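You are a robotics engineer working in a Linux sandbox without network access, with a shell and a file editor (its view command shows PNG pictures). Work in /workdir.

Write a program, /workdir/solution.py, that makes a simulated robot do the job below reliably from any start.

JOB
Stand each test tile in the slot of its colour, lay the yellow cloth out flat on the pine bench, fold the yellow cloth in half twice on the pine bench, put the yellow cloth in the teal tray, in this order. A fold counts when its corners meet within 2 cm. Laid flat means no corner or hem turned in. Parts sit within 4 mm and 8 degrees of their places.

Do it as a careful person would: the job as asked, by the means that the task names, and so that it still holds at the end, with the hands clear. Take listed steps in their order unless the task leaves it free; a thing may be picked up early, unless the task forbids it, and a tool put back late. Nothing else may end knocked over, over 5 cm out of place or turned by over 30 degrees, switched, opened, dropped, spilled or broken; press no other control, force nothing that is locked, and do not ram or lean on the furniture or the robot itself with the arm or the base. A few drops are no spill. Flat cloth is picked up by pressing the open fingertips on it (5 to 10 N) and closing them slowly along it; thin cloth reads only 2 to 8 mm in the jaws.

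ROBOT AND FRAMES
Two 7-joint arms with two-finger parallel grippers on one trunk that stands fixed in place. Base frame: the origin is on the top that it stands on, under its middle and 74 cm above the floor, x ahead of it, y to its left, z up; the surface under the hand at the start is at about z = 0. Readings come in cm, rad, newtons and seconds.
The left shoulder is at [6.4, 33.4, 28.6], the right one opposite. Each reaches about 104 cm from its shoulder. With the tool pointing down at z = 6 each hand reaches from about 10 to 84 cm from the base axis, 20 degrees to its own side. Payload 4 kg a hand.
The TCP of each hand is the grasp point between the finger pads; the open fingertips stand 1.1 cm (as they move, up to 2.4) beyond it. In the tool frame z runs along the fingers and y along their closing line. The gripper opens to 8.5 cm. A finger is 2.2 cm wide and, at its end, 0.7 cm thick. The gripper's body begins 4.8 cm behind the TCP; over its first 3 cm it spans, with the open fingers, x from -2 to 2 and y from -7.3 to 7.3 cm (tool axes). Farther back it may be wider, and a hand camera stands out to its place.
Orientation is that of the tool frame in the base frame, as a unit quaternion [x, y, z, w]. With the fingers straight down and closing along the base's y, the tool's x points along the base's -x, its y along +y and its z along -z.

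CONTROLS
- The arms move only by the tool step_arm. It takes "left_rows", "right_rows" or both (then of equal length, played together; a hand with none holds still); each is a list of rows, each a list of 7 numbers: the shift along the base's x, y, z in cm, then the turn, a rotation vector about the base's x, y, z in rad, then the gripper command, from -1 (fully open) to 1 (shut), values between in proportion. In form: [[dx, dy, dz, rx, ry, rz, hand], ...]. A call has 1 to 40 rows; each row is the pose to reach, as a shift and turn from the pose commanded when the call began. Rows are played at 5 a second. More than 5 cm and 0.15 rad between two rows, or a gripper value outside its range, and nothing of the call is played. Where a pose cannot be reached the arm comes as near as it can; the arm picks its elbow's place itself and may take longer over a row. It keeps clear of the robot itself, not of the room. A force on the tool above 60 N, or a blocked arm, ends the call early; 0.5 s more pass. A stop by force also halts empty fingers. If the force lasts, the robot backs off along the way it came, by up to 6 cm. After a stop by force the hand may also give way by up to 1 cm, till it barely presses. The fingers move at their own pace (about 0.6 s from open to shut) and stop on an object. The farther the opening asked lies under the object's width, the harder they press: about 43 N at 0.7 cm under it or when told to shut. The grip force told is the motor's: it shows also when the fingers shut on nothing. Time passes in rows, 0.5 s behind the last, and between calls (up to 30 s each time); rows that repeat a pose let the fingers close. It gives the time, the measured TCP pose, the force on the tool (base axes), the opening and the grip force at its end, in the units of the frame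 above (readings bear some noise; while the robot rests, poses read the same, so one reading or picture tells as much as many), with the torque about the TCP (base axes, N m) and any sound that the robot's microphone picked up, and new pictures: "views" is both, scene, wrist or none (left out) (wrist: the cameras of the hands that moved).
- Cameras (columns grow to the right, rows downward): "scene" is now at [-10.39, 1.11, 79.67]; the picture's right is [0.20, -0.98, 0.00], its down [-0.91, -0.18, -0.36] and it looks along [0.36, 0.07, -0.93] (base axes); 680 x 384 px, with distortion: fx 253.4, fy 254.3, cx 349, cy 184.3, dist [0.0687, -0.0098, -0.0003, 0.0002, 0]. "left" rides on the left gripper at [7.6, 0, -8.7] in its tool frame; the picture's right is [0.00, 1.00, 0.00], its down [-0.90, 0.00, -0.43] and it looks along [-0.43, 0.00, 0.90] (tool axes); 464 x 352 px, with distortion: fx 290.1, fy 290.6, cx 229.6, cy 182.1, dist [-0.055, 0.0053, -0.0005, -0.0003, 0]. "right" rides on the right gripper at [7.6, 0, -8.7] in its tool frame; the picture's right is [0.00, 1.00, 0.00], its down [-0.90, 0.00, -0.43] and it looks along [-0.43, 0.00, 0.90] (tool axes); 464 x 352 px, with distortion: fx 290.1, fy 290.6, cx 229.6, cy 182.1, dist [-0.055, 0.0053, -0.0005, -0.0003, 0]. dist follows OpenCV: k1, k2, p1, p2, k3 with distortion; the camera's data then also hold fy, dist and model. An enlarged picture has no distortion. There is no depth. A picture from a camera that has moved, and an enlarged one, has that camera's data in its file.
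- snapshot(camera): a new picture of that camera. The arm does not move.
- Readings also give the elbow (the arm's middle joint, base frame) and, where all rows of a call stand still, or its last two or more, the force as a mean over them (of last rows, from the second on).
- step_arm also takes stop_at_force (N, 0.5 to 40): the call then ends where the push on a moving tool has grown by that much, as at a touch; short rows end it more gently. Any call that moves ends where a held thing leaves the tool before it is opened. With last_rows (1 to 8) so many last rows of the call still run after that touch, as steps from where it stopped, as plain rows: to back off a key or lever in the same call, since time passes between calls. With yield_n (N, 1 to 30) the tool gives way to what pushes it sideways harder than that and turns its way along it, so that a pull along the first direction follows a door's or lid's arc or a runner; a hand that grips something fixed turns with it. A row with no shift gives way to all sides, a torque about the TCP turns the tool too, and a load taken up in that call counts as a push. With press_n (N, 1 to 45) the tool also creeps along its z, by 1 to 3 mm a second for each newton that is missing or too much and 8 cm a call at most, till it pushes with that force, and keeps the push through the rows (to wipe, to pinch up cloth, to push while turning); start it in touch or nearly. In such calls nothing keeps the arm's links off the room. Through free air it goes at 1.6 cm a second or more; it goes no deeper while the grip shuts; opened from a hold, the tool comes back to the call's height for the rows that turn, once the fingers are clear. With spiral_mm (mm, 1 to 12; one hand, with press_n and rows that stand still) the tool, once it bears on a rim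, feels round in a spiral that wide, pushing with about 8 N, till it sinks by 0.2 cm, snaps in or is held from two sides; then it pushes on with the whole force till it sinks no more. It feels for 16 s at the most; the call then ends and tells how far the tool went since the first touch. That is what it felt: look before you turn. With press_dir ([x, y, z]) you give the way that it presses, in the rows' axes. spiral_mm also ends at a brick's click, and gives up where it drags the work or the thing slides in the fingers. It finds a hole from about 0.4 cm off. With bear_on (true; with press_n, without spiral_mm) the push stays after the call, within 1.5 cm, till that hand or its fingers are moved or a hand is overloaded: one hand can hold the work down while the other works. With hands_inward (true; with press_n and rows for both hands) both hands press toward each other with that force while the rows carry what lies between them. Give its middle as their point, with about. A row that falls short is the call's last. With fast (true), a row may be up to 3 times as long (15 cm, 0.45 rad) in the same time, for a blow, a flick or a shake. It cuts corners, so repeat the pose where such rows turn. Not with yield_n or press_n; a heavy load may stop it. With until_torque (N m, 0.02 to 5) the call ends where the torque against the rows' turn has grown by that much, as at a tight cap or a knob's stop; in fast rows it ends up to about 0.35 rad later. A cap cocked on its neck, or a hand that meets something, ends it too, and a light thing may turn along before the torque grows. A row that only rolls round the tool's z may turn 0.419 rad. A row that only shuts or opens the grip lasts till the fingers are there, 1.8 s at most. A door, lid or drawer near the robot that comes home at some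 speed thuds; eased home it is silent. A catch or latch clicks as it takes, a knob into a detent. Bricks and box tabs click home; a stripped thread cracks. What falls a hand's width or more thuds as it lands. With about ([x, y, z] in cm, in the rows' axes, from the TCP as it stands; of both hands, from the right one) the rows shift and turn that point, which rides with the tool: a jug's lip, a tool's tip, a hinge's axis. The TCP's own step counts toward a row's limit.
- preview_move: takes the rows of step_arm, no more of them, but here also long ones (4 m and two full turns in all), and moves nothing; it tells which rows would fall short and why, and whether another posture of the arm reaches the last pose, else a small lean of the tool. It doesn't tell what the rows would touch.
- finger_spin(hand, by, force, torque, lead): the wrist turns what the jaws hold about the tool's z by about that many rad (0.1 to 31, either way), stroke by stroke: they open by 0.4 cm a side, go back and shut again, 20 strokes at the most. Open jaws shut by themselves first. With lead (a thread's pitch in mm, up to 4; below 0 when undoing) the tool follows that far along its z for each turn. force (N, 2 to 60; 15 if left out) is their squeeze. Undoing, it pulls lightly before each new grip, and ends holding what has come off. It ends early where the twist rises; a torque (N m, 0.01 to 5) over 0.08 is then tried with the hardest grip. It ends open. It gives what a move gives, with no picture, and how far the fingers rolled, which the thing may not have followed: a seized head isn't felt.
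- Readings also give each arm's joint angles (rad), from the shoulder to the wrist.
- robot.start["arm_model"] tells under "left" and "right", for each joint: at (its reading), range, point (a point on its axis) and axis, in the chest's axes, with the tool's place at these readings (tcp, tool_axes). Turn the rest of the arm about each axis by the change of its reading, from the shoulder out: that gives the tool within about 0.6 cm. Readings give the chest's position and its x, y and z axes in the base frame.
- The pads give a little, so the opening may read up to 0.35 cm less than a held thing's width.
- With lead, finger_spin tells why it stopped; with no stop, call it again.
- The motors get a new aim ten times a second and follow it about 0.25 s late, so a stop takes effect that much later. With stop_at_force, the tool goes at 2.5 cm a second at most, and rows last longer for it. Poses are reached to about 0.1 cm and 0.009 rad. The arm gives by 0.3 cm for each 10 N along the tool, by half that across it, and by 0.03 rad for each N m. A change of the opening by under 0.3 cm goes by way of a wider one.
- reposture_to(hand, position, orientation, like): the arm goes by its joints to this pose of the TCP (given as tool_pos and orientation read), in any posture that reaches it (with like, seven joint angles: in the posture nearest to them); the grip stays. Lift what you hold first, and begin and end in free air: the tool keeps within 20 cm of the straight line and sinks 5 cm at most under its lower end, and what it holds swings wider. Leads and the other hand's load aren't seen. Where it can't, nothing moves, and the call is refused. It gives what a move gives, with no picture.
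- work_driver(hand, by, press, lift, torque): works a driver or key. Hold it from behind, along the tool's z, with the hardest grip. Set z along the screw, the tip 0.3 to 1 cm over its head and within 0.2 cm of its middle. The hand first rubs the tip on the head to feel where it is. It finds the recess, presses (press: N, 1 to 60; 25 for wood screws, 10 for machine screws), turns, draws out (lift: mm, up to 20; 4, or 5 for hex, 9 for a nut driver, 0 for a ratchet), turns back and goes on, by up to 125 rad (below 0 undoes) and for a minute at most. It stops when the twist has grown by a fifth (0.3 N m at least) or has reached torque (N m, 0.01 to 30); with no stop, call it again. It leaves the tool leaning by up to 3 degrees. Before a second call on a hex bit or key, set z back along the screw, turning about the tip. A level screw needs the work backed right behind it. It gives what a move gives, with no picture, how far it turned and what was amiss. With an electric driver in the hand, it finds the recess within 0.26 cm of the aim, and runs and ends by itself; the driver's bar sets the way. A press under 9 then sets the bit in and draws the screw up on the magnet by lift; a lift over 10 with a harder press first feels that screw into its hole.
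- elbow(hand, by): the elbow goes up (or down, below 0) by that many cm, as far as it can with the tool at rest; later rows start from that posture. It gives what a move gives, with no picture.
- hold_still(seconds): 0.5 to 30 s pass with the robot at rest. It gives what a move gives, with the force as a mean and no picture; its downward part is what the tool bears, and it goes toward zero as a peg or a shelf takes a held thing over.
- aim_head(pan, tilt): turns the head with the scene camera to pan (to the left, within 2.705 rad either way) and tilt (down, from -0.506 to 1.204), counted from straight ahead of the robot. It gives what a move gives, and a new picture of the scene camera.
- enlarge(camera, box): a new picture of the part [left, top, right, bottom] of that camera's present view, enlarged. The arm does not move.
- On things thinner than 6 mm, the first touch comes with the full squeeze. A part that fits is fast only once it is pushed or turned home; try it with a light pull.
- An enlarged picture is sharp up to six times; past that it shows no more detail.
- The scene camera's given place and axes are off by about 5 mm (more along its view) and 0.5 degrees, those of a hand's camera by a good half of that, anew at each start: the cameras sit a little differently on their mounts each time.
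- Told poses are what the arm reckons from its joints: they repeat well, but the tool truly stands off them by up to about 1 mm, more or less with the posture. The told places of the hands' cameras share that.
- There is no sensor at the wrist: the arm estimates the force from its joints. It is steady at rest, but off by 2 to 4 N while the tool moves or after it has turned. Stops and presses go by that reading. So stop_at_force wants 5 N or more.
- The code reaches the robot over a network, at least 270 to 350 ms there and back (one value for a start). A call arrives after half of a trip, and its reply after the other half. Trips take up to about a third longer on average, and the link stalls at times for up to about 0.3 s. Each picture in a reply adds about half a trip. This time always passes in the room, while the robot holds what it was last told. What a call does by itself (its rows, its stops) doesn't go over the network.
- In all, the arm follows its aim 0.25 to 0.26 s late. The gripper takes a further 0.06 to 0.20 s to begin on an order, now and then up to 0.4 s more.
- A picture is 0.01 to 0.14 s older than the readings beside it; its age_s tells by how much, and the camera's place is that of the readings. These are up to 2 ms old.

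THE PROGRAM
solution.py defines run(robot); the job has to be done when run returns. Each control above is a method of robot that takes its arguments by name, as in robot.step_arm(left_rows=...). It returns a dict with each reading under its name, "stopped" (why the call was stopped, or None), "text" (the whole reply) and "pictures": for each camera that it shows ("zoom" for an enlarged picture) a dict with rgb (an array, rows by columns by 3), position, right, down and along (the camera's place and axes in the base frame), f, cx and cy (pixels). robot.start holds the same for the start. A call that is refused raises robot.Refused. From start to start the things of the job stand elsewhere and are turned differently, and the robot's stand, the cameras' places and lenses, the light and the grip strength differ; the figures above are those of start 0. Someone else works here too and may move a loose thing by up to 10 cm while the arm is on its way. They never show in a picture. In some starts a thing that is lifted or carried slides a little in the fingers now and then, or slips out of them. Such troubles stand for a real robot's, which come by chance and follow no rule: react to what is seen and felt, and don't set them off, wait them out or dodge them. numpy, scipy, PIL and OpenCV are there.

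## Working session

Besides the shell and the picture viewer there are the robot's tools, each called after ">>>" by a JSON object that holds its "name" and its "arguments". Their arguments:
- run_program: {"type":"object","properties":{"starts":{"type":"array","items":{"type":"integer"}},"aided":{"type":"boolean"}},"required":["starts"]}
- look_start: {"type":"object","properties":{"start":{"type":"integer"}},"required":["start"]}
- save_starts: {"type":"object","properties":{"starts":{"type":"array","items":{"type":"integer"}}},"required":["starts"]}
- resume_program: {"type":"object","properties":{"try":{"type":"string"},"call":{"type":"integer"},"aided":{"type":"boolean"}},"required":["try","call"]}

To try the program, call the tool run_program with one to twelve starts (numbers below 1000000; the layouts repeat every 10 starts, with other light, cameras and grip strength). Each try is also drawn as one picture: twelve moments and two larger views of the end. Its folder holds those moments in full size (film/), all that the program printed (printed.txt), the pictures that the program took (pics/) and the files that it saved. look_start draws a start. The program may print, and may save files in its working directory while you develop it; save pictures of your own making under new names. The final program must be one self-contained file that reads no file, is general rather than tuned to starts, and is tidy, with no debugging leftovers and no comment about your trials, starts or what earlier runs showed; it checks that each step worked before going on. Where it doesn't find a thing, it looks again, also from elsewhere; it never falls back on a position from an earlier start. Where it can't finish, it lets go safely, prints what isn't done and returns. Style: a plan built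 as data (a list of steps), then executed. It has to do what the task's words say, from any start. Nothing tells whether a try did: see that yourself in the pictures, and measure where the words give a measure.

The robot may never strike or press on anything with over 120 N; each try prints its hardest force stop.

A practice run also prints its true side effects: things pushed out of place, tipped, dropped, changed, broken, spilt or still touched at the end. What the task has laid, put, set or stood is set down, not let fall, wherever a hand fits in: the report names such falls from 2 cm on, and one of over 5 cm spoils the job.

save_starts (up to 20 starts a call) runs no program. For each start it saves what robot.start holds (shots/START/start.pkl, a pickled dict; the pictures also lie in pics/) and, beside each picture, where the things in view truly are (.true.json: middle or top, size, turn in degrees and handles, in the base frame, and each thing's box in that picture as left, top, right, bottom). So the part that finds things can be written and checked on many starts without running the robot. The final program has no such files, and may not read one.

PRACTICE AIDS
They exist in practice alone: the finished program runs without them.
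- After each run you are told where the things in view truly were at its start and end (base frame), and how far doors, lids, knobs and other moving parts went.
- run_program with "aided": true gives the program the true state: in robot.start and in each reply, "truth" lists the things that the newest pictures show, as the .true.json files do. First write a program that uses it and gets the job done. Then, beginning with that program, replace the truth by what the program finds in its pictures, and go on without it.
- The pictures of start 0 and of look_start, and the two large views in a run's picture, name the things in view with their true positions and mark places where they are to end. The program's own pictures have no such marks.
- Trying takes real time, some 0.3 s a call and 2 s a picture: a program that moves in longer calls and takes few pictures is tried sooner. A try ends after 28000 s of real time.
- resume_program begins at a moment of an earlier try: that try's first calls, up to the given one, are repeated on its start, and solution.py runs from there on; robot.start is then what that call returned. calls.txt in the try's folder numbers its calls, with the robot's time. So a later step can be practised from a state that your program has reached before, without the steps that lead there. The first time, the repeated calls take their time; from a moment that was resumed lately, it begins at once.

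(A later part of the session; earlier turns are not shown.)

```bash
cd /workdir; cat src/00* src/10_motion.py src/20_vision.py
```

```text
"""Stand the test tiles in their slots, then spread, fold and stow the yellow cloth.

Lengths are in cm and angles in rad, in the base frame. A pose is the vector
[x, y, z, yaw, lean x, lean y, opening]: the place of the shut fingertips, the turn of the hand
about the vertical (0 with its camera toward -x), the way the wrist leans from above the
fingertips, and the opening of the fingers.
"""
import itertools

import cv2
import numpy as np
from scipy.ndimage import gaussian_filter1d, map_coordinates
from scipy.optimize import least_squares
from scipy.spatial.distance import cdist
from scipy.spatial.transform import Rotation

PI = np.pi
HANDS = ('left', 'right')
OTHER = {'left': 'right', 'right': 'left'}
OUTWARD = {'left': np.array([0, 1.0]), 'right': np.array([0, -1.0])}
SHOULDER = {'left': np.array([6.4, 33.4, 28.6]), 'right': np.array([6.4, -33.4, 28.6])}
UPPER_ARM, FOREARM, WRIST_TO_TIP, TCP_TO_TIP, OPEN = 42.1, 31.4, 33.4, 2.4, 8.5
DOWN = Rotation.from_quat([0, 1, 0, 0])
TRAVEL_Z, GIVE_PER_NEWTON = 17.0, 0.03
# Balls that fill a hand: x, y, z from the fingertips in the tool's axes, and the radius.
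HAND_BALLS = np.array([[0, 0, -2, 2], [0, 5, -8, 2.5], [0, -5, -8, 2.5], [7.6, 0, -11, 3],
                       [0, 0, -12, 4], [0, 0, -19, 5], [0, 0, -26, 5.2], [0, 0, -33, 5.5]])


class Trouble(Exception):
    """A step cannot be finished."""


class Askew(Trouble):
    """The cloth has lost its shape and has to be spread again."""


# ---------------------------------------------------------------- geometry

def length(v):
    return float(np.linalg.norm(v))


def unit(v):
    return np.asarray(v, float) / (length(v) + 1e-12)


def heading(v):
    return float(np.arctan2(v[1], v[0]))


def toward(angle):
    return np.array([np.cos(angle), np.sin(angle)])


def across(v):
    return np.array([-v[1], v[0]])


def wrap(angle, period=2 * PI):
    return (angle + period / 2) % period - period / 2


def pose(xy, z, yaw=PI, lean=(0, 0), gap=0.0):
    return np.array([xy[0], xy[1], z, yaw, lean[0], lean[1], gap], float)


def altered(p, xy=None, z=None, yaw=None, lean=None, gap=None):
    p = p.copy()
    for where, value in ((slice(0, 2), xy), (2, z), (3, yaw), (slice(4, 6), lean), (6, gap)):
        if value is not None:
            p[where] = value
    return p


def rotation(p):
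    return Rotation.from_rotvec([-p[5], p[4], 0]) * Rotation.from_rotvec([0, 0, p[3]]) * DOWN


def tcp(p):
    return p[:3] - rotation(p).apply([0, 0, TCP_TO_TIP])


def tip_shortfall(gap):
    """How far open fingertips end short of shut ones."""
    return float(np.interp(gap, [0, 2, 3.5, 5, 6.5, 8.5], [0, 0, 0.1, 0.3, 0.6, 1.3]))


def easy_yaw(hand, xy):
    """The yaw at which the last joint is in the middle of its range."""
    return heading(np.asarray(xy)[:2] - SHOULDER[hand][:2]) + PI


def reach_strain(hand, p):
    """Zero where the wrist is well in reach and the elbow does not swing out behind the robot."""
    wrist = p[:3] - rotation(p).apply([0, 0, WRIST_TO_TIP]) - SHOULDER[hand]
    d = length(wrist)
    bend = np.arccos(np.clip((UPPER_ARM ** 2 + d * d - FOREARM ** 2) / (2 * UPPER_ARM * d), -1, 1))
    return max(0, 27 - d) + max(0, d - 70) + 30 * max(0, np.arcsin(wrist[2] / d) + bend - 1.8)


def strain(hand, p):
    return reach_strain(hand, p) + 30 * max(0, abs(p[3] - easy_yaw(hand, p)) - 2.7)


def eased(hand, p, axis=None, most=0.7):
    """The pose with the least extra lean along the axis that brings it into easy reach."""
    if axis is None:
        axis = unit(p[:2] - SHOULDER[hand][:2])
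    leans = sorted(np.arange(-most, most + 0.01, 0.05), key=abs)
    best = p
    for lean in leans:
        if reach_strain(hand, best) == 0:
            break
        best = min(best, altered(p, lean=p[4:6] + axis * lean), key=lambda q: reach_strain(hand, q))
    return best


def upright_posture(hand, p):
    """Rough joint angles for a pose, with the elbow above the line from shoulder to wrist."""
    wrist, mirror = p[:3] - rotation(p).apply([0, 0, WRIST_TO_TIP]) - SHOULDER[hand], -OUTWARD[hand][1]
    return [mirror * heading(wrist), 0.3, 0, 1.6, 0, 1.3, mirror * (p[3] - easy_yaw(hand, p))]


def arm_points(hand, p):
    """Points along the upper arm and forearm, with the elbow up, and along the hand."""
    shoulder, along = SHOULDER[hand], rotation(p).apply([0, 0, 1])
    wrist = p[:3] - WRIST_TO_TIP * along
    d, line = length(wrist - shoulder), unit(wrist - shoulder)
    on = np.clip((UPPER_ARM ** 2 + d * d - FOREARM ** 2) / (2 * d), 0, UPPER_ARM)
    elbow = shoulder + on * line + np.sqrt(UPPER_ARM ** 2 - on ** 2) * unit([0, 0, 1] - line * line[2])
    return (np.vstack([np.linspace(shoulder, elbow, 10), np.linspace(elbow, wrist, 10)]),
            np.linspace(wrist, p[:3] - 10 * along, 8))


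def crowding(left, right):
    """Zero where the two hands, and the arms behind them, keep well clear of each other."""
    balls = [p[:3] + rotation(p).apply(HAND_BALLS[:, :3]) for p in (left, right)]
    hands = (cdist(*balls) - HAND_BALLS[:, 3, None] - HAND_BALLS[None, :, 3]).min()
    (arm, hand), (other_arm, other_hand) = arm_points('left', left), arm_points('right', right)
    arms = min(cdist(arm, np.vstack([other_arm, other_hand])).min(), cdist(hand, other_arm).min())
    return 2 * max(0, 0.8 - hands) + max(0, 17.5 - arms)


def look_pose(xy, height, yaw=PI, tilt=0.3):
    """The pose whose camera, at this height, has the spot in the part clear of the fingers."""
    p = pose((0, 0), 0, yaw, toward(yaw) * tilt, OPEN)
    camera, ray = rotation(p).apply([[7.6, 0, -8.7 - TCP_TO_TIP], [-0.26, 0, 0.97]])
    p[:3] = np.array([xy[0], xy[1], 0]) + ray / ray[2] * height - camera
    return p


# ---------------------------------------------------------------- motion

class Rig:
    """The robot, moved by poses."""

    def __init__(self, robot):
        self.robot, self.state, self.aim = robot, dict(robot.start), {}
        self.camera_error = np.zeros(6)
        for hand, sign in (('left', -1), ('right', 1)):
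            yaw = easy_yaw(hand, self.state[hand + '_tool_pos'])
            yaw += sign * self.state[hand + '_joint angles'][6]
            self.aim[hand] = pose((0, 0), 0, yaw, gap=self.gap(hand) if self.gap(hand) > 1 else 0)
            self.aim[hand] = self.measured(hand)

    def gap(self, hand):
        return self.state[hand + '_finger_gap']

    def measured(self, hand):
        turn = Rotation.from_quat(self.state[hand + '_orientation'])
        up, aim = turn.apply([0, 0, -1]), self.aim[hand]
        lean = unit(up[:2]) * np.arccos(np.clip(up[2], -1, 1))
        yaw = (Rotation.from_rotvec([lean[1], -lean[0], 0]) * turn * DOWN.inv()).as_rotvec()[2]
        tip = np.array(self.state[hand + '_tool_pos']) - TCP_TO_TIP * up
        return pose(tip, tip[2], aim[3] + wrap(yaw - aim[3]), lean, aim[6])

    def call(self, control, **arguments):
        reply = getattr(self.robot, control)(**arguments)
        self.state.update({'pictures': {}, **reply})
        return reply

    def rows(self, hand, track):
        back, origin = rotation(self.aim[hand]).inv(), tcp(self.aim[hand])
        return [np.r_[tcp(p) - origin, (rotation(p) * back).as_rotvec(),
                      np.clip(1 - 2 * p[6] / OPEN, -1, 1)].tolist() for p in track]

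    def play(self, tracks, **options):
        """Play one call of poses for each hand; tell whether it ran to its end."""
        rows = {hand + '_rows': self.rows(hand, track) for hand, track in tracks.items()}
        reply = self.call('step_arm', **rows, **options)
        complete = not reply['stopped']
        for hand, track in tracks.items():
            self.aim[hand] = track[-1]
            self.aim[hand] = self.measured(hand)
            miss = self.aim[hand] - track[-1]
            if 'press_n' in options:
                self.aim[hand][2] -= GIVE_PER_NEWTON * options['press_n']
            elif length(miss[:3]) > 1 or length(miss[3:6]) > 0.1:
                complete = False
        return complete

    def press(self, tracks, force, **options):
        """Play the poses while the fingertips bear down, allowing for what the hands read in free air."""
        idle = max(self.state[hand + '_wrist_force'][2] for hand in tracks)
        return self.play(tracks, press_n=force + float(np.clip(idle, -2, 7)), **options)

    def tracks(self, ways, step, turn=0.135):
        ways = {hand: [self.aim[hand], *np.atleast_2d(way)] for hand, way in ways.items()}
        tracks = {hand: [] for hand in ways}
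        for i in range(max(map(len, ways.values())) - 1):
            legs = {hand: (way[min(i, len(way) - 1)], way[min(i + 1, len(way) - 1)])
                    for hand, way in ways.items()}
            count = int(np.ceil(max(max(length(b[:3] - a[:3]) / step, length(b[3:6] - a[3:6]) / turn, 1)
                                    for a, b in legs.values())))
            for hand, (a, b) in legs.items():
                tracks[hand] += [a + (b - a) * (j + 1) / count for j in range(count)]
        return tracks

    def move(self, ways, step=4.4, hold=0, views='none', despite_loss=False, **options):
        """Take the hands together through their poses; tell whether they arrived."""
        tracks = {hand: track + track[-1:] * hold for hand, track in self.tracks(ways, step).items()}
        count = total = len(next(iter(tracks.values())))
        while count > 40 or any(length(p[3:6] - self.aim[hand][3:6]) > 2.9
                                for hand, track in tracks.items() for p in track[:count]):
            count -= 1
        complete = self.play({hand: track[:count] for hand, track in tracks.items()},
                             views=views if count == total else 'none', **options)
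        if despite_loss and 'left the tool' in (self.state['stopped'] or ''):
            count = min(total - 1, 1 + min(range(count), key=lambda i: sum(
                length(track[i][:3] - self.aim[hand][:3]) for hand, track in tracks.items())))
        elif count == total or not complete:
            return complete
        return self.move({hand: track[count:] for hand, track in tracks.items()}, 4.5, 0, views, despite_loss, **options)

    def reaches(self, ways):
        """Whether the arms could follow these poses without falling short or meeting."""
        rows = {hand + '_rows': self.rows(hand, track[:40]) for hand, track in self.tracks(ways, 25, 0.9).items()}
        try:
            return 'short' not in self.call('preview_move', **rows)['text']
        except self.robot.Refused:
            return False

    def travel(self, goals, **options):
        """Go up, over the things on the bench and down to the goals."""
        ways, parting = {}, 4.0 * (crowding(*(altered(self.aim[hand], z=TRAVEL_Z) for hand in HANDS)) > 0)
        for hand, goal in goals.items():
            now = self.aim[hand]
            if length(goal[:2] - now[:2]) < 4 and abs(goal[3] - now[3]) < 0.5:
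                ways[hand] = [now, now, goal]
            else:
                ways[hand] = [altered(now, xy=now[:2] + parting * OUTWARD[hand], z=max(now[2], TRAVEL_Z)),
                              eased(hand, altered(goal, z=TRAVEL_Z)) if goal[2] < TRAVEL_Z else goal, goal]
        return self.move(ways, **options)

    def unwind(self, hand, p):
        """Go to a pose in free air by the joints, if the upper arm leans back or has swung aside."""
        joints, like = self.state[hand + '_joint angles'], upright_posture(hand, p)
        if joints[1] < 0.15 or abs(joints[0] - like[0]) > 0.6:
            try:
                self.call('reposture_to', hand=hand, position=tcp(p).tolist(),
                          orientation=rotation(p).as_quat().tolist(), like=like)
            except self.robot.Refused:
                return
            self.aim[hand] = altered(p, gap=self.aim[hand][6])
            self.aim[hand] = self.measured(hand)

    def part(self):
        """Take the hands away from each other, one after the other."""
        for hand in HANDS:
            now = self.aim[hand]
            away = altered(now, xy=now[:2] + 8 * OUTWARD[hand], z=max(now[2], TRAVEL_Z - 4))
            self.move({hand: eased(hand, away)})

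    def picture(self, camera):
        """The picture that came with the last call, or else a new one."""
        if camera not in (self.state.get('pictures') or {}):
            self.call('snapshot', camera=camera)
        picture = dict(self.state['pictures'][camera])
        picture['position'] = np.array(picture['position'], float)
        if camera in HANDS:
            picture['gap'] = self.gap(camera)
        return corrected(picture, self.camera_error) if camera == 'right' else picture

    def look(self, spot, height, yaws=None, also=None):
        """A picture of the spot from the right hand, while the left hand goes to also."""
        now = self.aim['right'][3]
        views = [look_pose(spot, height, yaw, tilt) for yaw in yaws or np.arange(2, 7) * PI / 4
                 for tilt in np.arange(0.3, -0.35, -0.1)]
        view = min(views, key=lambda p: strain('right', p) + 0.3 * abs(p[3] - now)
                   - 3 * p[4:6] @ toward(p[3]))
        goals = {'right': eased('right', view)}
        if also is not None:
            goals['left'] = also
        if any(length(goal - self.aim[hand]) > 0.4 for hand, goal in goals.items()):
            if not self.travel(goals, hold=2, views='wrist'):
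                self.part()
                self.travel(goals, hold=2, views='wrist')
        return self.picture('right')


# ---------------------------------------------------------------- vision

def axes_of(picture):
    return np.array([picture['right'], picture['down'], picture['along']], float)


def distortion(picture, x, y):
    k1, k2, p1, p2, k3 = picture.get('dist', [0] * 5)
    r2 = x * x + y * y
    radial = r2 * (k1 + r2 * (k2 + r2 * k3))
    return (x * radial + 2 * p1 * x * y + p2 * (r2 + 2 * x * x),
            y * radial + p1 * (r2 + 2 * y * y) + 2 * p2 * x * y)


def project(picture, points):
    local = (np.asarray(points, float) - picture['position']) @ axes_of(picture).T
    x, y = (np.clip(local[..., i] / np.maximum(local[..., 2], 0.1), -2, 2) for i in (0, 1))
    dx, dy = distortion(picture, x, y)
    return np.stack([picture['cx'] + picture['f'] * (x + dx),
                     picture['cy'] + picture.get('fy', picture['f']) * (y + dy)], -1)


def on_plane(picture, pixels, z):
    """Where the rays through these pixels meet the height z."""
    pixels = np.asarray(pixels, float)
    x = u = (pixels[..., 0] - picture['cx']) / picture['f']
    y = v = (pixels[..., 1] - picture['cy']) / picture.get('fy', picture['f'])
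    for _ in range(6):
        dx, dy = distortion(picture, x, y)
        x, y = u - dx, v - dy
    rays = np.stack([x, y, np.ones_like(x)], -1) @ axes_of(picture)
    origin = np.asarray(picture['position'], float)
    return origin[:2] + rays[..., :2] * ((z - origin[2]) / np.minimum(rays[..., 2:], -0.05))


def corrected(picture, error):
    """The picture with its camera shifted and turned by error, given in the camera's own axes."""
    axes = axes_of(picture)
    right, down, along = Rotation.from_rotvec(error[3:]).as_matrix() @ axes
    return dict(picture, position=picture['position'] + error[:3] @ axes, right=right, down=down, along=along)


def tints(picture):
    """Per pixel: redness, yellowness and lightness as logarithms, relative to the bench's wood."""
    level = np.log(cv2.GaussianBlur(picture['rgb'].astype(np.float32), (0, 0), 0.7) + 4)
    tint = np.dstack([level[..., 0] - level[..., 1], level[..., 1] - level[..., 2], level[..., 1]])
    woody = (tint[..., 0] > 0.22) & (tint[..., 0] < 0.7) & (np.abs(tint[..., 1] - 1.45 * tint[..., 0]) < 0.3)
    return tint - (np.median(tint[woody], 0) if woody.mean() > 0.03 else np.float32([0.35, 0.5, 4.5]))


def is_yellow(red, yellow, light):
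    """Full yellow, or the inner part of a patch that a sheen makes paler."""
    strength = np.where((yellow > -0.03) & (red > -0.36), yellow - 1.45 * red, 0)
    return ((strength > 0.33) & (yellow > 0.08)) | (cv2.erode(strength, disc(2)) > 0.2)


COLOURS = {
    'yellow': is_yellow,
    'teal': lambda red, yellow, light: (red < -0.5) & (yellow > -0.57) & (yellow < -0.28),
    'blue': lambda red, yellow, light: (red < -0.38) & (yellow < -0.55),
    'green': lambda red, yellow, light: (red < -0.48) & (yellow > -0.25),
    'red': lambda red, yellow, light: (red > 0.15) & (yellow - red < -0.55),
    'cream': lambda red, yellow, light: (red < -0.19) & (red > -0.42) & (yellow > -0.47) & (yellow < -0.05)
    & (light > 0.3) & (light > cv2.dilate(cv2.blur(light, (3, 3)), disc(5)) - 0.2),
}


def coloured(picture, colour):
    if 'tints' not in picture:
        picture['tints'] = tints(picture)
    return COLOURS[colour](*np.moveaxis(picture['tints'], 2, 0))


def unobstructed(picture):
    """The part of a hand's picture that neither its frame nor the fingers cut."""
    rows, columns = np.indices(picture['rgb'].shape[:2])
    clear = (rows > 1) & (rows < rows.max() - 1) & (columns > 1) & (columns < columns.max() - 1)
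    if 'gap' in picture:
        clear &= (rows < picture['cy'] + 30) | (np.abs(columns - picture['cx']) < 11.5 * picture['gap'] - 10)
    return clear


def disc(radius):
    return cv2.getStructuringElement(cv2.MORPH_ELLIPSE, (2 * radius + 1, 2 * radius + 1))


def evenly_spaced(loop):
    """A closed chain of cells, smoothed and with its points one cell apart."""
    loop = gaussian_filter1d(loop.astype(float), 1.2, axis=0, mode='wrap')
    loop = np.vstack([loop, loop[:1]])
    run = np.r_[0, np.cumsum(np.linalg.norm(np.diff(loop, axis=0), axis=1))]
    return np.stack([np.interp(np.arange(0, run[-1] + 0.01), run, loop[:, i]) for i in (0, 1)], -1)


class Patch:
    """The largest patch of one colour, seen from above on a level plane."""
    CELL, HALF = 0.2, 45

    def __init__(self, picture, colour, centre, z):
        self.picture, self.colour, self.z, self.origin = picture, colour, z, np.asarray(centre, float) - self.HALF
        steps = np.arange(0, 2 * self.HALF, self.CELL)
        x, y = np.meshgrid(self.origin[0] + steps, self.origin[1] + steps)
        pixels = project(picture, np.dstack([x, y, np.full_like(x, z)])).astype(np.float32)
        self.seen, self.raw = (cv2.remap(mask.astype(np.float32), pixels, None, cv2.INTER_LINEAR) > 0.5
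                               for mask in (unobstructed(picture), coloured(picture, colour)))
        mask = cv2.morphologyEx(np.uint8(self.raw & self.seen), cv2.MORPH_CLOSE, disc(2))
        contours = cv2.findContours(mask, cv2.RETR_EXTERNAL, cv2.CHAIN_APPROX_NONE)[0]
        self.mask, self.area = np.zeros_like(mask), 0.0
        if contours:
            contour = max(contours, key=cv2.contourArea)
            cv2.drawContours(self.mask, [contour], 0, 1, -1)
            self.area = self.mask.sum() * self.CELL ** 2
            self.outline = self.origin + evenly_spaced(contour[::-1, 0]) * self.CELL  # anticlockwise
            self.middle = self.origin + np.argwhere(self.mask).mean(0)[::-1] * self.CELL
            self.whole = bool(self.seen[cv2.dilate(self.mask, disc(2)) > 0].all())
            self.depths = cv2.distanceTransform(self.mask, cv2.DIST_L2, 5) * self.CELL

    def cells(self, points):
        index = np.round((np.asarray(points) - self.origin) / self.CELL).astype(int)
        index = np.clip(index, 0, len(self.mask) - 1)
        return index[..., 1], index[..., 0]

    def depth(self, points):
        """How far inside the patch the points lie."""
        return self.depths[self.cells(points)]

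    def unevenness(self, points):
        """How much the lightness varies among the points; ridges and flaps show in it."""
        pixels = project(self.picture, np.c_[points, np.full(len(points), self.z)])
        return float(map_coordinates(self.picture['tints'][..., 2], pixels.T[::-1], order=1, mode='nearest').std())

    def deepest(self):
        return self.origin + np.array(np.unravel_index(self.depths.argmax(), self.depths.shape))[::-1] * self.CELL

    def rectangle(self):
        """Middle, the axis nearest to x, and the sizes along and across it."""
        middle, sizes, degrees = cv2.minAreaRect(self.outline.astype(np.float32))
        angle = wrap(np.radians(degrees), PI / 2)
        swapped = abs(wrap(np.radians(degrees) - angle, PI)) > 0.1
        return np.array(middle), toward(angle), np.array(sizes[::-1] if swapped else sizes)

    def unmoved(self, picture, slack):
        """Whether a new picture shows the patch's outline within slack of where it was."""
        new, rim = Patch(picture, self.colour, self.origin + self.HALF, self.z), disc(int(slack / self.CELL))
        near = cv2.dilate(self.mask, disc(int(8 / self.CELL))) > 0
        gone = (cv2.erode(self.mask & self.raw, rim) > 0) & new.seen & (cv2.dilate(np.uint8(new.raw), disc(2)) == 0)
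        come = (cv2.dilate(self.mask, rim) == 0) & near & (new.mask > 0)
        return (gone.sum() + come.sum()) * self.CELL ** 2 < 5


def blobs(picture, colour, least):
    """The pixels of each patch of a colour that has at least so many, largest first."""
    mask = cv2.morphologyEx(np.uint8(coloured(picture, colour)), cv2.MORPH_OPEN, disc(1))
    count, labels, stats, _ = cv2.connectedComponentsWithStats(mask)
    order = sorted(range(1, count), key=lambda i: -stats[i, cv2.CC_STAT_AREA])
    return [np.argwhere(labels == i)[:, ::-1] for i in order if stats[i, cv2.CC_STAT_AREA] >= least]


def glimpse(picture, colour, z):
    """Roughly where the largest patch of a colour within the arms' reach lies, or None."""
    spots = [on_plane(picture, pixels.mean(0), z) for pixels in blobs(picture, colour, 25)]
    return next((spot for spot in spots if 8 < spot[0] < 65 and abs(spot[1]) < 110), None)

cat: 'src/00*': No such file or directory
```

```bash
cd /workdir; cat src/30_shape.py src/40_parts.py src/50_job.py src/55_tiles.py
```

```text
# ---------------------------------------------------------------- the cloth's outline

SIDE = 27.6


def stretch(cloth, index, start, end):
    """The outline from start to end, in cm along it from its point of this index."""
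    steps = np.arange(start / cloth.CELL, end / cloth.CELL, np.sign(end - start)).astype(int)
    return cloth.outline[(index + steps) % len(cloth.outline)]


def line_through(points):
    """Middle, direction and roughness of a run of points."""
    middle = points.mean(0)
    way = np.linalg.svd(points - middle, full_matrices=False)[2][0]
    return middle, way * np.sign(way @ (points[-1] - points[0])), float(np.std((points - middle) @ across(way)))


class Landmark:
    """A point of the outline, the lines that leave it, and how like a true corner it looks."""

    def __init__(self, cloth, index):
        self.index, self.at = index % len(cloth.outline), cloth.outline[index % len(cloth.outline)]
        a, self.forward, rough_a = line_through(stretch(cloth, index, 0.8, 5))
        b, self.backward, rough_b = line_through(stretch(cloth, index, -0.8, -5))
        angle = (heading(self.backward) - heading(self.forward)) % (2 * PI)
        if 0.8 < angle < 2.2:
            meeting = a + self.forward * np.linalg.solve(np.c_[self.forward, -self.backward], b - a)[0]
            self.at = meeting if length(meeting - self.at) < 0.9 else self.at
        inside = [self.at + u * self.forward + v * self.backward
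                  for u, v in itertools.product(np.arange(0.7, 5, 0.5), repeat=2) if u + v < 6.5]
        square = np.exp(-((angle - PI / 2) / 0.33) ** 2 - (max(rough_a, rough_b) / 0.25) ** 2)
        smooth = np.exp(-(cloth.unevenness(inside) / 0.07) ** 2)
        self.trueness = max(square * (0.55 + 0.45 * smooth), np.interp(angle, [1.1, 2.0], [0.4, 0]))


def corners_of(cloth):
    outline, reach = cloth.outline, int(2 / cloth.CELL)
    ahead, behind = np.roll(outline, -reach, 0) - outline, outline - np.roll(outline, reach, 0)
    turn = wrap(np.arctan2(ahead[:, 1], ahead[:, 0]) - np.arctan2(behind[:, 1], behind[:, 0]))
    sharpest = np.max([np.roll(turn, shift) for shift in range(-reach, reach + 1)], 0)
    return [Landmark(cloth, index) for index in np.flatnonzero((turn == sharpest) & (turn > 0.5))]


def flank_end(cloth, corner, sign):
    """Where the outline stops running straight on from a corner."""
    flank = stretch(cloth, corner.index, 0, sign * SIDE)
    count = 10
    while count < len(flank) and np.abs((flank[:count] - flank[0]) @ across(unit(flank[count] - flank[0]))).max() < 0.7:
        count += 2
    return Landmark(cloth, corner.index + sign * (count - 10))


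def straightness(cloth, start, end):
    """Near one where the outline runs straight from start to end, else near zero."""
    run = (end.index - start.index) % len(cloth.outline) * cloth.CELL
    inward = (stretch(cloth, start.index, 0, run) - start.at) @ across(unit(end.at - start.at))
    return np.exp(-(inward.min() / 2) ** 2 - (inward.max() / 3) ** 2)


def pairs_of(cloth, doubtful):
    """Pairs of places to hold, best first, as (merit, straightness, one, other); a whole hem is best."""
    corners = corners_of(cloth)
    pairs = list(itertools.combinations(corners, 2))
    pairs += [(corner, flank_end(cloth, corner, sign)) for corner in corners for sign in (1, -1)]
    rated = []
    for a, b in pairs:
        span, trueness = length(b.at - a.at), np.sort([a.trueness, b.trueness])
        if span > 14:
            straight = max(straightness(cloth, a, b), straightness(cloth, b, a))
            hem = straight * np.interp(span, [14, 22, 26, SIDE + 0.8, SIDE + 2], [0.3, 0.55, 1, 1, 0])
            merit = trueness @ [0.6, 1] + hem * (0.3 + trueness[1]) + 0.5 * min(span, 24) / 24
            merit -= 0.25 * sum(length(end.at - spot) < 6 for spot in doubtful for end in (a, b))
            rated.append((merit, straight, a, b))
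    return sorted(rated, key=lambda pair: -pair[0])


class Quadrangle:
    """The outline as four straight edges: where they meet, and how far the cloth falls short of that."""

    def __init__(self, cloth):
        outline, angle = cloth.outline, heading(cloth.rectangle()[1])
        ends = np.array([(outline @ toward(angle + PI / 4 + k * PI / 2)).argmax() for k in range(4)])
        runs = np.maximum((np.roll(ends, -1) - ends) % len(outline), 10) * cloth.CELL
        edges = [line_through(stretch(cloth, end, 0.12 * run, 0.88 * run)) for end, run in zip(ends, runs)]
        self.tips = outline[ends]
        self.corners = np.array([a + u * np.linalg.lstsq(np.c_[u, -v], b - a, rcond=None)[0][0]
                                 for (a, u, _), (b, v, _) in zip(edges[-1:] + edges[:-1], edges)])
        self.sides = np.linalg.norm(self.tips - np.roll(self.tips, 1, 0), axis=1)
        self.diagonals = np.linalg.norm(self.tips[:2] - self.tips[2:], axis=1)
        self.bluntness = cdist(self.corners, outline).min(1).max()
        self.waviness = max(edge[2] for edge in edges)

    def halfway(self, way):
        """The middle of the edge that faces this way."""
        middles = (self.corners + np.roll(self.corners, 1, 0)) / 2
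        return middles[(middles @ way).argmax()]


def lies_flat(cloth, slack=0.0):
    shape = Quadrangle(cloth)
    return (cloth.area > 0.95 * SIDE ** 2 and shape.bluntness < 0.95 + slack and shape.waviness < 0.33
            and shape.sides.min() > 25.6 - slack and shape.diagonals.mean() > 37.2 - slack)


# ---------------------------------------------------------------- the rest and the tiles

TILE_COLOURS = ('green', 'red', 'cream', 'blue')
TILE_WIDTH, TILE_THICKNESS = 6.0, 1.6
BOARD_Z, SLOT_FLOOR_Z, REST_Z = 0.9, 2.1, 3.7
NEAREST_X, BENCH_EDGE_X = 18.0, 57.5
MARKS_APART, SLOT_PITCH, REST_SIZE = 8.25, 4.6, np.array([19.6, 9.6])


def marks_in(picture):
    """The patches that have the size of a slot's colour mark, as (colour, pixel, place)."""
    marks, clear = [], unobstructed(picture)
    for colour in TILE_COLOURS:
        for pixels in blobs(picture, colour, 12):
            points = on_plane(picture, pixels, REST_Z).astype(np.float32)
            narrow, wide = sorted(cv2.minAreaRect(points)[1])
            blur = 2.5 * length(picture['position'] - np.r_[points[0], REST_Z]) / picture['f']
            if 1.0 - blur < narrow < 1.6 and 2.05 - blur < wide < 2.7 and clear[pixels[:, 1], pixels[:, 0]].all():
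                marks.append((colour, project(picture, np.r_[points.mean(0), REST_Z]), points.mean(0)))
    return marks


class Rest:
    """The slotted rest: its middle, the heading of its row of slots and their colours in order."""

    def __init__(self, middle, angle, order):
        self.middle, self.angle, self.order = np.asarray(middle, float), angle, order

    def slot(self, colour):
        return self.middle + toward(self.angle) * SLOT_PITCH * (self.order.index(colour) - 1.5)

    def mark(self, colour, side):
        return self.slot(colour) + across(toward(self.angle)) * side * MARKS_APART / 2

    def footprint(self, margin):
        axis = toward(self.angle)
        signs = np.array(list(itertools.product((1, -1), repeat=2)))
        return self.middle + (signs * (REST_SIZE / 2 + margin)) @ np.array([axis, across(axis)])

    def covers(self, spot, margin):
        axis = toward(self.angle)
        return (np.abs([(spot - self.middle) @ axis, (spot - self.middle) @ across(axis)]) < REST_SIZE / 2 + margin).all()

    def matches(self, marks, within):
        return [(colour, side, pixel, place) for colour, pixel, place in marks for side in (1, -1)
                if length(place - self.mark(colour, side)) < within]

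    def fitted(self, matches):
        def errors(v):
            rest = Rest(v[:2], v[2], self.order)
            return np.concatenate([rest.mark(colour, side) - place for colour, side, _, place in matches])

        v = least_squares(errors, np.r_[self.middle, self.angle], loss='soft_l1', f_scale=0.05).x
        return Rest(v[:2], v[2], self.order)


def rests_through(picture, marks, order):
    """The rests that pairs of marks allow: of one slot or, on the camera's side, of two slots."""
    for (colour, _, a), (other, _, b) in itertools.permutations(marks, 2):
        if colour == other and abs(length(b - a) - MARKS_APART) < 0.7:
            angle = heading(across(b - a))
            for colours in [order] if order else itertools.permutations(TILE_COLOURS):
                yield Rest((a + b) / 2 - toward(angle) * SLOT_PITCH * (colours.index(colour) - 1.5), angle, colours)
        elif order and abs(length(b - a) - SLOT_PITCH * (order.index(other) - order.index(colour))) < 0.7 and colour != other:
            row = unit(b - a)
            side = across(row) * np.sign(across(row) @ (picture['position'][:2] - a))
            yield Rest(a - side * MARKS_APART / 2 - row * SLOT_PITCH * (order.index(colour) - 1.5), heading(row), order)


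def rest_in(picture, known=None):
    """The rest that most marks in the picture agree on, with those marks; None if too few do."""
    marks, order = marks_in(picture), known and known.order
    rests = [known] * (known is not None) + list(rests_through(picture, marks, order))
    rest, matches = max(((rest, rest.matches(marks, 0.8)) for rest in rests), key=lambda found: len(found[1]), default=(None, []))
    enough = len(matches) >= 3 if known else len({match[0] for match in matches}) == 4
    return (rest.fitted(matches), matches) if enough else None


def camera_error(views, rest):
    """How the camera sits off its told place, from views (picture, matched marks) of one rest."""
    def errors(v):
        found = Rest(v[6:8], v[8], rest.order)
        misses = [project(corrected(picture, v[:6]), [np.r_[found.mark(colour, side), REST_Z] for colour, side, _, _ in matches])
                  - [match[2] for match in matches] for picture, matches in views]
        return np.r_[np.concatenate(misses).ravel() / 0.6, v[:3] / 0.25, v[3:6] / 0.004]

    fit = least_squares(errors, np.r_[np.zeros(6), rest.middle, rest.angle], loss='soft_l1', x_scale='jac')
    return fit.x[:6] if np.median(np.abs(fit.fun[:-6])) < 1.5 and length(fit.x[:3]) < 1.2 else None


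class Tile:
    """A tile as a box: the middle and heading of its top face, that face's height and its depth."""

    def __init__(self, middle, angle, top):
        self.middle, self.angle, self.top = np.asarray(middle, float), angle, top
        self.standing = top > TILE_WIDTH - 0.5
        self.depth, self.height = (TILE_THICKNESS, TILE_WIDTH) if self.standing else (TILE_WIDTH, TILE_THICKNESS)

    def points(self, shares, z):
        axis = toward(self.angle)
        xy = self.middle + (np.asarray(shares) * [TILE_WIDTH / 2, self.depth / 2]) @ np.array([axis, across(axis)])
        return np.c_[xy, np.full(len(xy), z)]

    def silhouette(self, picture):
        square = [(1, 1), (1, -1), (-1, -1), (-1, 1)]
        box = np.vstack([self.points(square, z) for z in (self.top, self.top - self.height)])
        pixels = project(picture, box)
        return pixels[cv2.convexHull(pixels.astype(np.float32), returnPoints=False)[:, 0]]


def fit_tile(picture, pixels, top, ground, marks, sides_show):
    """The box whose top face lies within a patch that lies within its silhouette, and the misfit."""
    mask = np.zeros(picture['rgb'].shape[:2], np.uint8)
    mask[pixels[:, 1], pixels[:, 0]] = 1
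    edge = max(cv2.findContours(mask, cv2.RETR_EXTERNAL, cv2.CHAIN_APPROX_NONE)[0], key=len)[:, 0]
    cv2.drawContours(mask, [edge], 0, 1, -1)
    outside = cv2.distanceTransform(np.uint8((mask == 0) & unobstructed(picture)), cv2.DIST_L2, 5)
    for mark in marks:
        clear = np.linalg.norm(on_plane(picture, edge, REST_Z) - mark, axis=1) > 1.6
        edge = edge[clear] if clear.sum() > 20 else edge
    edge = edge[np.linspace(0, len(edge) - 1, 60).astype(int)].astype(float)
    run = np.linspace(-1, 1, 9)
    rim = np.array([(a, b) for a in run for b in run if max(abs(a), abs(b)) == 1])

    def errors(v):
        tile = Tile(v[:2], v[2], top)
        face, hull = project(picture, tile.points(rim, top)), tile.silhouette(picture)
        sides = np.roll(hull, -1, 0) - hull
        normals = np.c_[sides[:, 1], -sides[:, 0]] / (np.linalg.norm(sides, axis=1)[:, None] + 1e-9)
        beyond = ((edge[:, None] - hull) * normals).sum(2).max(1) + 1
        foot = project(picture, tile.points(rim[::3], max(top - tile.height, ground)))
        bare = [map_coordinates(outside, points.T[::-1], order=1, mode='nearest') for points in (face, foot)]
        return np.r_[bare[0], 0.5 * sides_show * bare[1], np.maximum(beyond, 0)]

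    points = on_plane(picture, pixels, top)
    guesses = [np.r_[spot, angle] for angle in np.arange(12) * PI / 12
               for spot in (points.mean(0), on_plane(picture, pixels.mean(0), top * 0.7))]
    guesses.sort(key=lambda v: np.abs(errors(v)).sum())
    fits = [least_squares(errors, v, loss='soft_l1', x_scale=[1, 1, 0.3], max_nfev=25) for v in guesses[:3]]
    fit = min(fits, key=lambda fit: fit.cost)
    scale = length(picture['position'] - np.r_[fit.x[:2], top]) / picture['f']
    return Tile(fit.x[:2], fit.x[2], top), float(np.sqrt(np.mean(fit.fun ** 2)) * scale)


def tile_in(picture, colour, rest, near, within):
    """The tile of this colour that fits the picture best within a distance of a spot, or None."""
    marks, found = [rest.mark(colour, side) for side in (1, -1)], []
    for pixels in blobs(picture, colour, 60)[:8]:
        points = on_plane(picture, pixels, REST_Z + 1).astype(np.float32)
        spot = points.mean(0)
        if 4.5 < max(cv2.minAreaRect(points)[1]) < 17 and length(spot - near) < within and NEAREST_X < spot[0] < BENCH_EDGE_X + 2:
            if rest.covers(spot, 0):
                tops = [SLOT_FLOOR_Z + TILE_WIDTH, REST_Z + TILE_WIDTH, REST_Z + TILE_THICKNESS]
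            else:
                tops = [BOARD_Z + TILE_WIDTH, TILE_WIDTH, BOARD_Z + TILE_THICKNESS, TILE_THICKNESS]
            for rank, top in enumerate(tops):
                tile, misfit = fit_tile(picture, pixels, top, REST_Z * rest.covers(spot, 0), marks, colour != 'cream')
                found.append((misfit + (0.1 if rest.covers(spot, 0) else 0.025) * min(rank, 1), tile))
                if misfit < 0.05:
                    break
    misfit, tile = min(found, key=lambda fit: fit[0], default=(np.inf, None))
    return tile if misfit < 0.25 else None


# ---------------------------------------------------------------- the bench

WORK_X, SURVEY_HEIGHT, HOVER_Z = 41.0, 54, 8.0
TRAY_HALF, TRAY_RIM_Z, LANE, FINGER_ROOM = 9.5, 2.5, 40, 4.0
THINGS = {'cloth': ('yellow', 0.2, 60), 'tray': ('teal', TRAY_RIM_Z, 120)}


class Job:
    """The robot and what it has learnt about the bench."""

    def __init__(self, robot):
        self.rig = Rig(robot)
        scene = self.rig.picture('scene')
        self.last_seen = {thing: glimpse(scene, colour, z) for thing, (colour, z, _) in THINGS.items()}
        self.tile_hints = [spot for colour in ('red', 'green') if (spot := glimpse(scene, colour, REST_Z)) is not None]
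        self.rest = self.tiles_at = self.place = self.tray_home = None

    def aside(self, hand, y):
        """A pose in which the hand leaves the bench round y to the other one."""
        side = OUTWARD[hand][1]
        p = pose([WORK_X + 2, side * max(side * y + 32, 12)], 22, self.rig.aim[hand][3], gap=4)
        easy = easy_yaw(hand, p)
        return eased(hand, altered(p, yaw=np.clip(p[3], easy - 1.6, easy + 1.6)))

    def find(self, thing, yaws=None):
        """Look at a thing from above, and along the bench if it is not where it was last seen."""
        colour, z, least = THINGS[thing]
        spots = [self.last_seen[thing]] * (self.last_seen[thing] is not None)
        spots += [np.array([WORK_X - 5, y]) for y in (-25, 5, -55)]
        for spot in spots:
            for height in (SURVEY_HEIGHT, SURVEY_HEIGHT, SURVEY_HEIGHT + 6):
                spot = np.array([np.clip(spot[0], 34, 46), spot[1]])
                picture = self.rig.look(spot, height, yaws, self.aside('left', spot[1]))
                patch = Patch(picture, colour, spot, z)
                if patch.area < least:
                    break
                spot = self.last_seen[thing] = patch.middle
                if patch.whole:
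                    return patch
        raise Trouble(f'the {thing} is not to be seen')

    def hover(self, grips, patch, slack):
        """Bring the hands over their grips; tell whether the thing still lies as it was seen."""
        goals = {hand: altered(grip, z=HOVER_Z + patch.z) for hand, grip in grips.items()}
        for hand in set(HANDS) - set(grips):
            goals[hand] = self.aside(hand, grips[OTHER[hand]][1])
        self.rig.unwind('right', eased('right', altered(goals['right'], z=TRAVEL_Z + 5)))
        return (self.rig.travel(goals, hold=1, views='wrist')
                and all(patch.unmoved(self.rig.picture(hand), slack) for hand in grips))

    def overhang(self, p):
        """How far the low parts of a hand reach over the things to the left of the free lane."""
        if self.place is None:
            return 0.0
        balls, radii = p[:3] + rotation(p).apply(HAND_BALLS[:, :3]), HAND_BALLS[:, 3]
        return (balls[:, 1] + radii - self.place[1] - LANE / 2)[balls[:, 2] - radii < 12].max(initial=0)

    def let_go(self, hands, gap=4.0):
        aims = {hand: altered(self.rig.aim[hand], gap=max(gap, self.rig.aim[hand][6])) for hand in hands}
        self.rig.move({hand: [p, p, p, altered(p, z=max(p[2], HOVER_Z + 2))] for hand, p in aims.items()})


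def slide_tray(job, tray, goal):
    """Take the tray by its rim and slide it until its middle is at the goal."""
    rig = job.rig
    for _ in range(4):
        middle, axis, _ = tray.rectangle()
        if length(goal - middle) < 1:
            return
        grip = pose(middle - across(axis) * (TRAY_HALF - 0.2), 1.0, heading(axis) + PI, gap=3.4)
        if job.hover({'right': grip}, tray, 2.0) and rig.move({'right': grip}, step=2.5):
            rig.move({'right': altered(grip, gap=0)}, hold=2)
            if rig.gap('right') > 0.1:
                end = altered(grip, xy=grip[:2] + goal - middle, gap=0)
                arrived = rig.move({'right': end}, step=2.2)
                job.last_seen['tray'] = middle + rig.aim['right'][:2] - grip[:2]
                if arrived and rig.gap('right') > 0.1:
                    return job.let_go(['right'], 2.5)
        job.let_go(['right'], 2.5)
        tray = job.find('tray')
    raise Trouble('the tray does not slide')


def make_room(job):
    """Slide the tray to the right until the cloth has room beside it."""
    tray = job.find('tray', [PI])
    home = tray.rectangle()[0]
    others = Patch(tray.picture, 'blue', tray.origin + tray.HALF, 1.0)
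    taken = cv2.morphologyEx(np.uint8(others.raw & others.seen), cv2.MORPH_OPEN, disc(4))
    taken[cv2.dilate(tray.mask, disc(12)) > 0] = 0
    taken = others.origin + np.argwhere(taken)[:, ::-1] * others.CELL
    taken = taken[np.abs(taken[:, 0] - WORK_X) < SIDE / 2]
    if job.rest is not None:
        taken = np.vstack([taken, job.rest.footprint(2.5)])
    high = taken[taken[:, 1] > home[1], 1].min(initial=home[1] + LANE - TRAY_HALF)
    low = taken[taken[:, 1] < home[1], 1].max(initial=-np.inf)
    parked = min(home[1], max(high - LANE - TRAY_HALF, low + TRAY_HALF + 1.5))
    job.place, job.tray_home = np.array([WORK_X, (high + parked + TRAY_HALF) / 2]), home
    slide_tray(job, tray, np.array([home[0], parked]))


def return_tray(job):
    """Slide the tray back to its place, in line with the folded cloth and a finger's room beyond it."""
    packet = job.find('cloth')
    goal = np.array([packet.outline[:, 0].max() + FINGER_ROOM + 1 + TRAY_HALF, packet.middle[1]])
    slide_tray(job, job.find('tray'), np.clip(goal, job.tray_home - [1, 2.5], job.tray_home + [3.3, 2.5]))


# ---------------------------------------------------------------- placing the tiles

TILE_GRIP_DEPTH, TILE_GAP = 2.6, 3.4
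TILE_HANG = TILE_WIDTH - TILE_GRIP_DEPTH


def find_rest(job):
    """Find the rest and, from views of it from three sides, how the right camera sits."""
    rig = job.rig
    for y in [hint[1] + 6 for hint in job.tile_hints[:1]] + [-70, -40, -90, -10]:
        views, spot = [], np.array([WORK_X, y])
        for yaw, height in ((0, 42), (PI, 36), (PI / 2, 29)):
            picture = rig.look(spot, height, [yaw], job.aside('left', spot[1] + 50))
            found = rest_in(picture, job.rest)
            if found:
                job.rest, spot = found[0], found[0].middle
                views.append((picture, found[1]))
        error = camera_error(views, job.rest) if len(views) > 1 else None
        if error is not None:
            rig.camera_error = error
            job.rest = (rest_in(corrected(views[-1][0], error), job.rest) or [job.rest])[0]
            return
    raise Trouble('the rest with its slots is not to be seen')


def rest_unmoved(job, picture, least):
    return len(job.rest.matches(marks_in(picture), 0.35)) >= least


def tile_yaw(angle):
    """The yaw that closes the fingers across a tile of this heading."""
    return PI / 2 + wrap(angle - PI / 2, PI)


def survey_tile(job, colour):
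    """Look at the rest and round it until the tile is seen."""
    for height, turn in ((38, 0), (50, 0), (44, PI / 2), (44, -PI / 2)):
        spot = job.rest.middle + (job.tiles_at - job.rest.middle) / 2 if job.tiles_at is not None else job.rest.middle
        picture = job.rig.look(spot, height + 6 * (job.tiles_at is None), [tile_yaw(job.rest.angle + PI / 2) + turn])
        found = rest_in(picture, job.rest)
        if not found:
            continue
        if len(found[1]) >= 6 or not rest_unmoved(job, picture, 3):
            job.rest = found[0]
        tile = tile_in(picture, colour, job.rest, job.rest.middle, 27)
        if tile:
            return tile
    raise Trouble(f'the {colour} tile is not to be seen')


def is_seated(rest, colour, tile):
    return (abs(tile.top - SLOT_FLOOR_Z - TILE_WIDTH) < 0.1 and length(tile.middle - rest.slot(colour)) < 0.5
            and abs(wrap(tile.angle - rest.angle - PI / 2, PI)) < 0.14)


def holds_tile(rig):
    return abs(rig.gap('right') - TILE_THICKNESS) < 0.45


def pick_tile(job, colour, tile):
    """Look again from just above a standing tile and grip its top; give the grip, or None."""
    rig = job.rig
    above = pose(tile.middle, tile.top + 5, tile_yaw(tile.angle), gap=OPEN)
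    if not rig.move({'right': above}, hold=2, views='wrist'):
        return None
    near = tile_in(rig.picture('right'), colour, job.rest, tile.middle, 6)
    if not near or not near.standing or length(near.middle - tile.middle) > 1.5:
        return None
    grip = pose(near.middle, near.top - TILE_GRIP_DEPTH, tile_yaw(near.angle), gap=TILE_GAP)
    rig.move({'right': [altered(grip, z=near.top + z) for z in (4.5, 4, 3, 2, 1)]})
    if rig.move({'right': grip}, step=0.9):
        rig.move({'right': altered(grip, gap=0)}, hold=1)
        if holds_tile(rig):
            return altered(grip, gap=0)
    job.let_go(['right'], TILE_GAP)
    return None


def lower_tile(rig, floor):
    """Lower the held tile until it bears; tell whether it came down to the floor."""
    rig.move({'right': altered(rig.aim['right'], z=floor + TILE_HANG - 0.2)}, step=0.5, stop_at_force=8)
    return rig.measured('right')[2] < floor + TILE_HANG + 0.5


def seat_tile(job, colour, grip):
    """Carry the held tile over the others and lower it into its slot, or else put it back."""
    rig, rest = job.rig, job.rest
    over = SLOT_FLOOR_Z + TILE_WIDTH + 0.6 + TILE_HANG
    above = pose(rest.slot(colour), REST_Z + 0.7 + TILE_HANG, tile_yaw(rest.angle + PI / 2))
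    rig.move({'right': [altered(grip, z=over), altered(grip, z=over + 0.1), altered(above, z=over + 0.1),
                        altered(above, z=over)]}, step=2.2, hold=1, views='wrist')
    if holds_tile(rig):
        if rest_unmoved(job, rig.picture('right'), 2):
            rig.move({'right': above}, step=1.5)
            if lower_tile(rig, SLOT_FLOOR_Z):
                return job.let_go(['right'], 2.6)
        rig.move({'right': [altered(rig.aim['right'], z=over), altered(grip, z=over), altered(grip, z=grip[2] + 1.2)]}, step=2.2)
        lower_tile(rig, grip[2] - TILE_HANG)
    job.let_go(['right'], TILE_GAP)


def place_tile(job, colour):
    for _ in range(6):
        tile = survey_tile(job, colour)
        if is_seated(job.rest, colour, tile):
            return
        if not tile.standing:
            raise Trouble(f'the {colour} tile lies flat')
        if job.tiles_at is None:
            job.tiles_at = tile.middle
        grip = pick_tile(job, colour, tile)
        if grip is not None:
            seat_tile(job, colour, grip)
    raise Trouble(f'the {colour} tile does not go into its slot')
```

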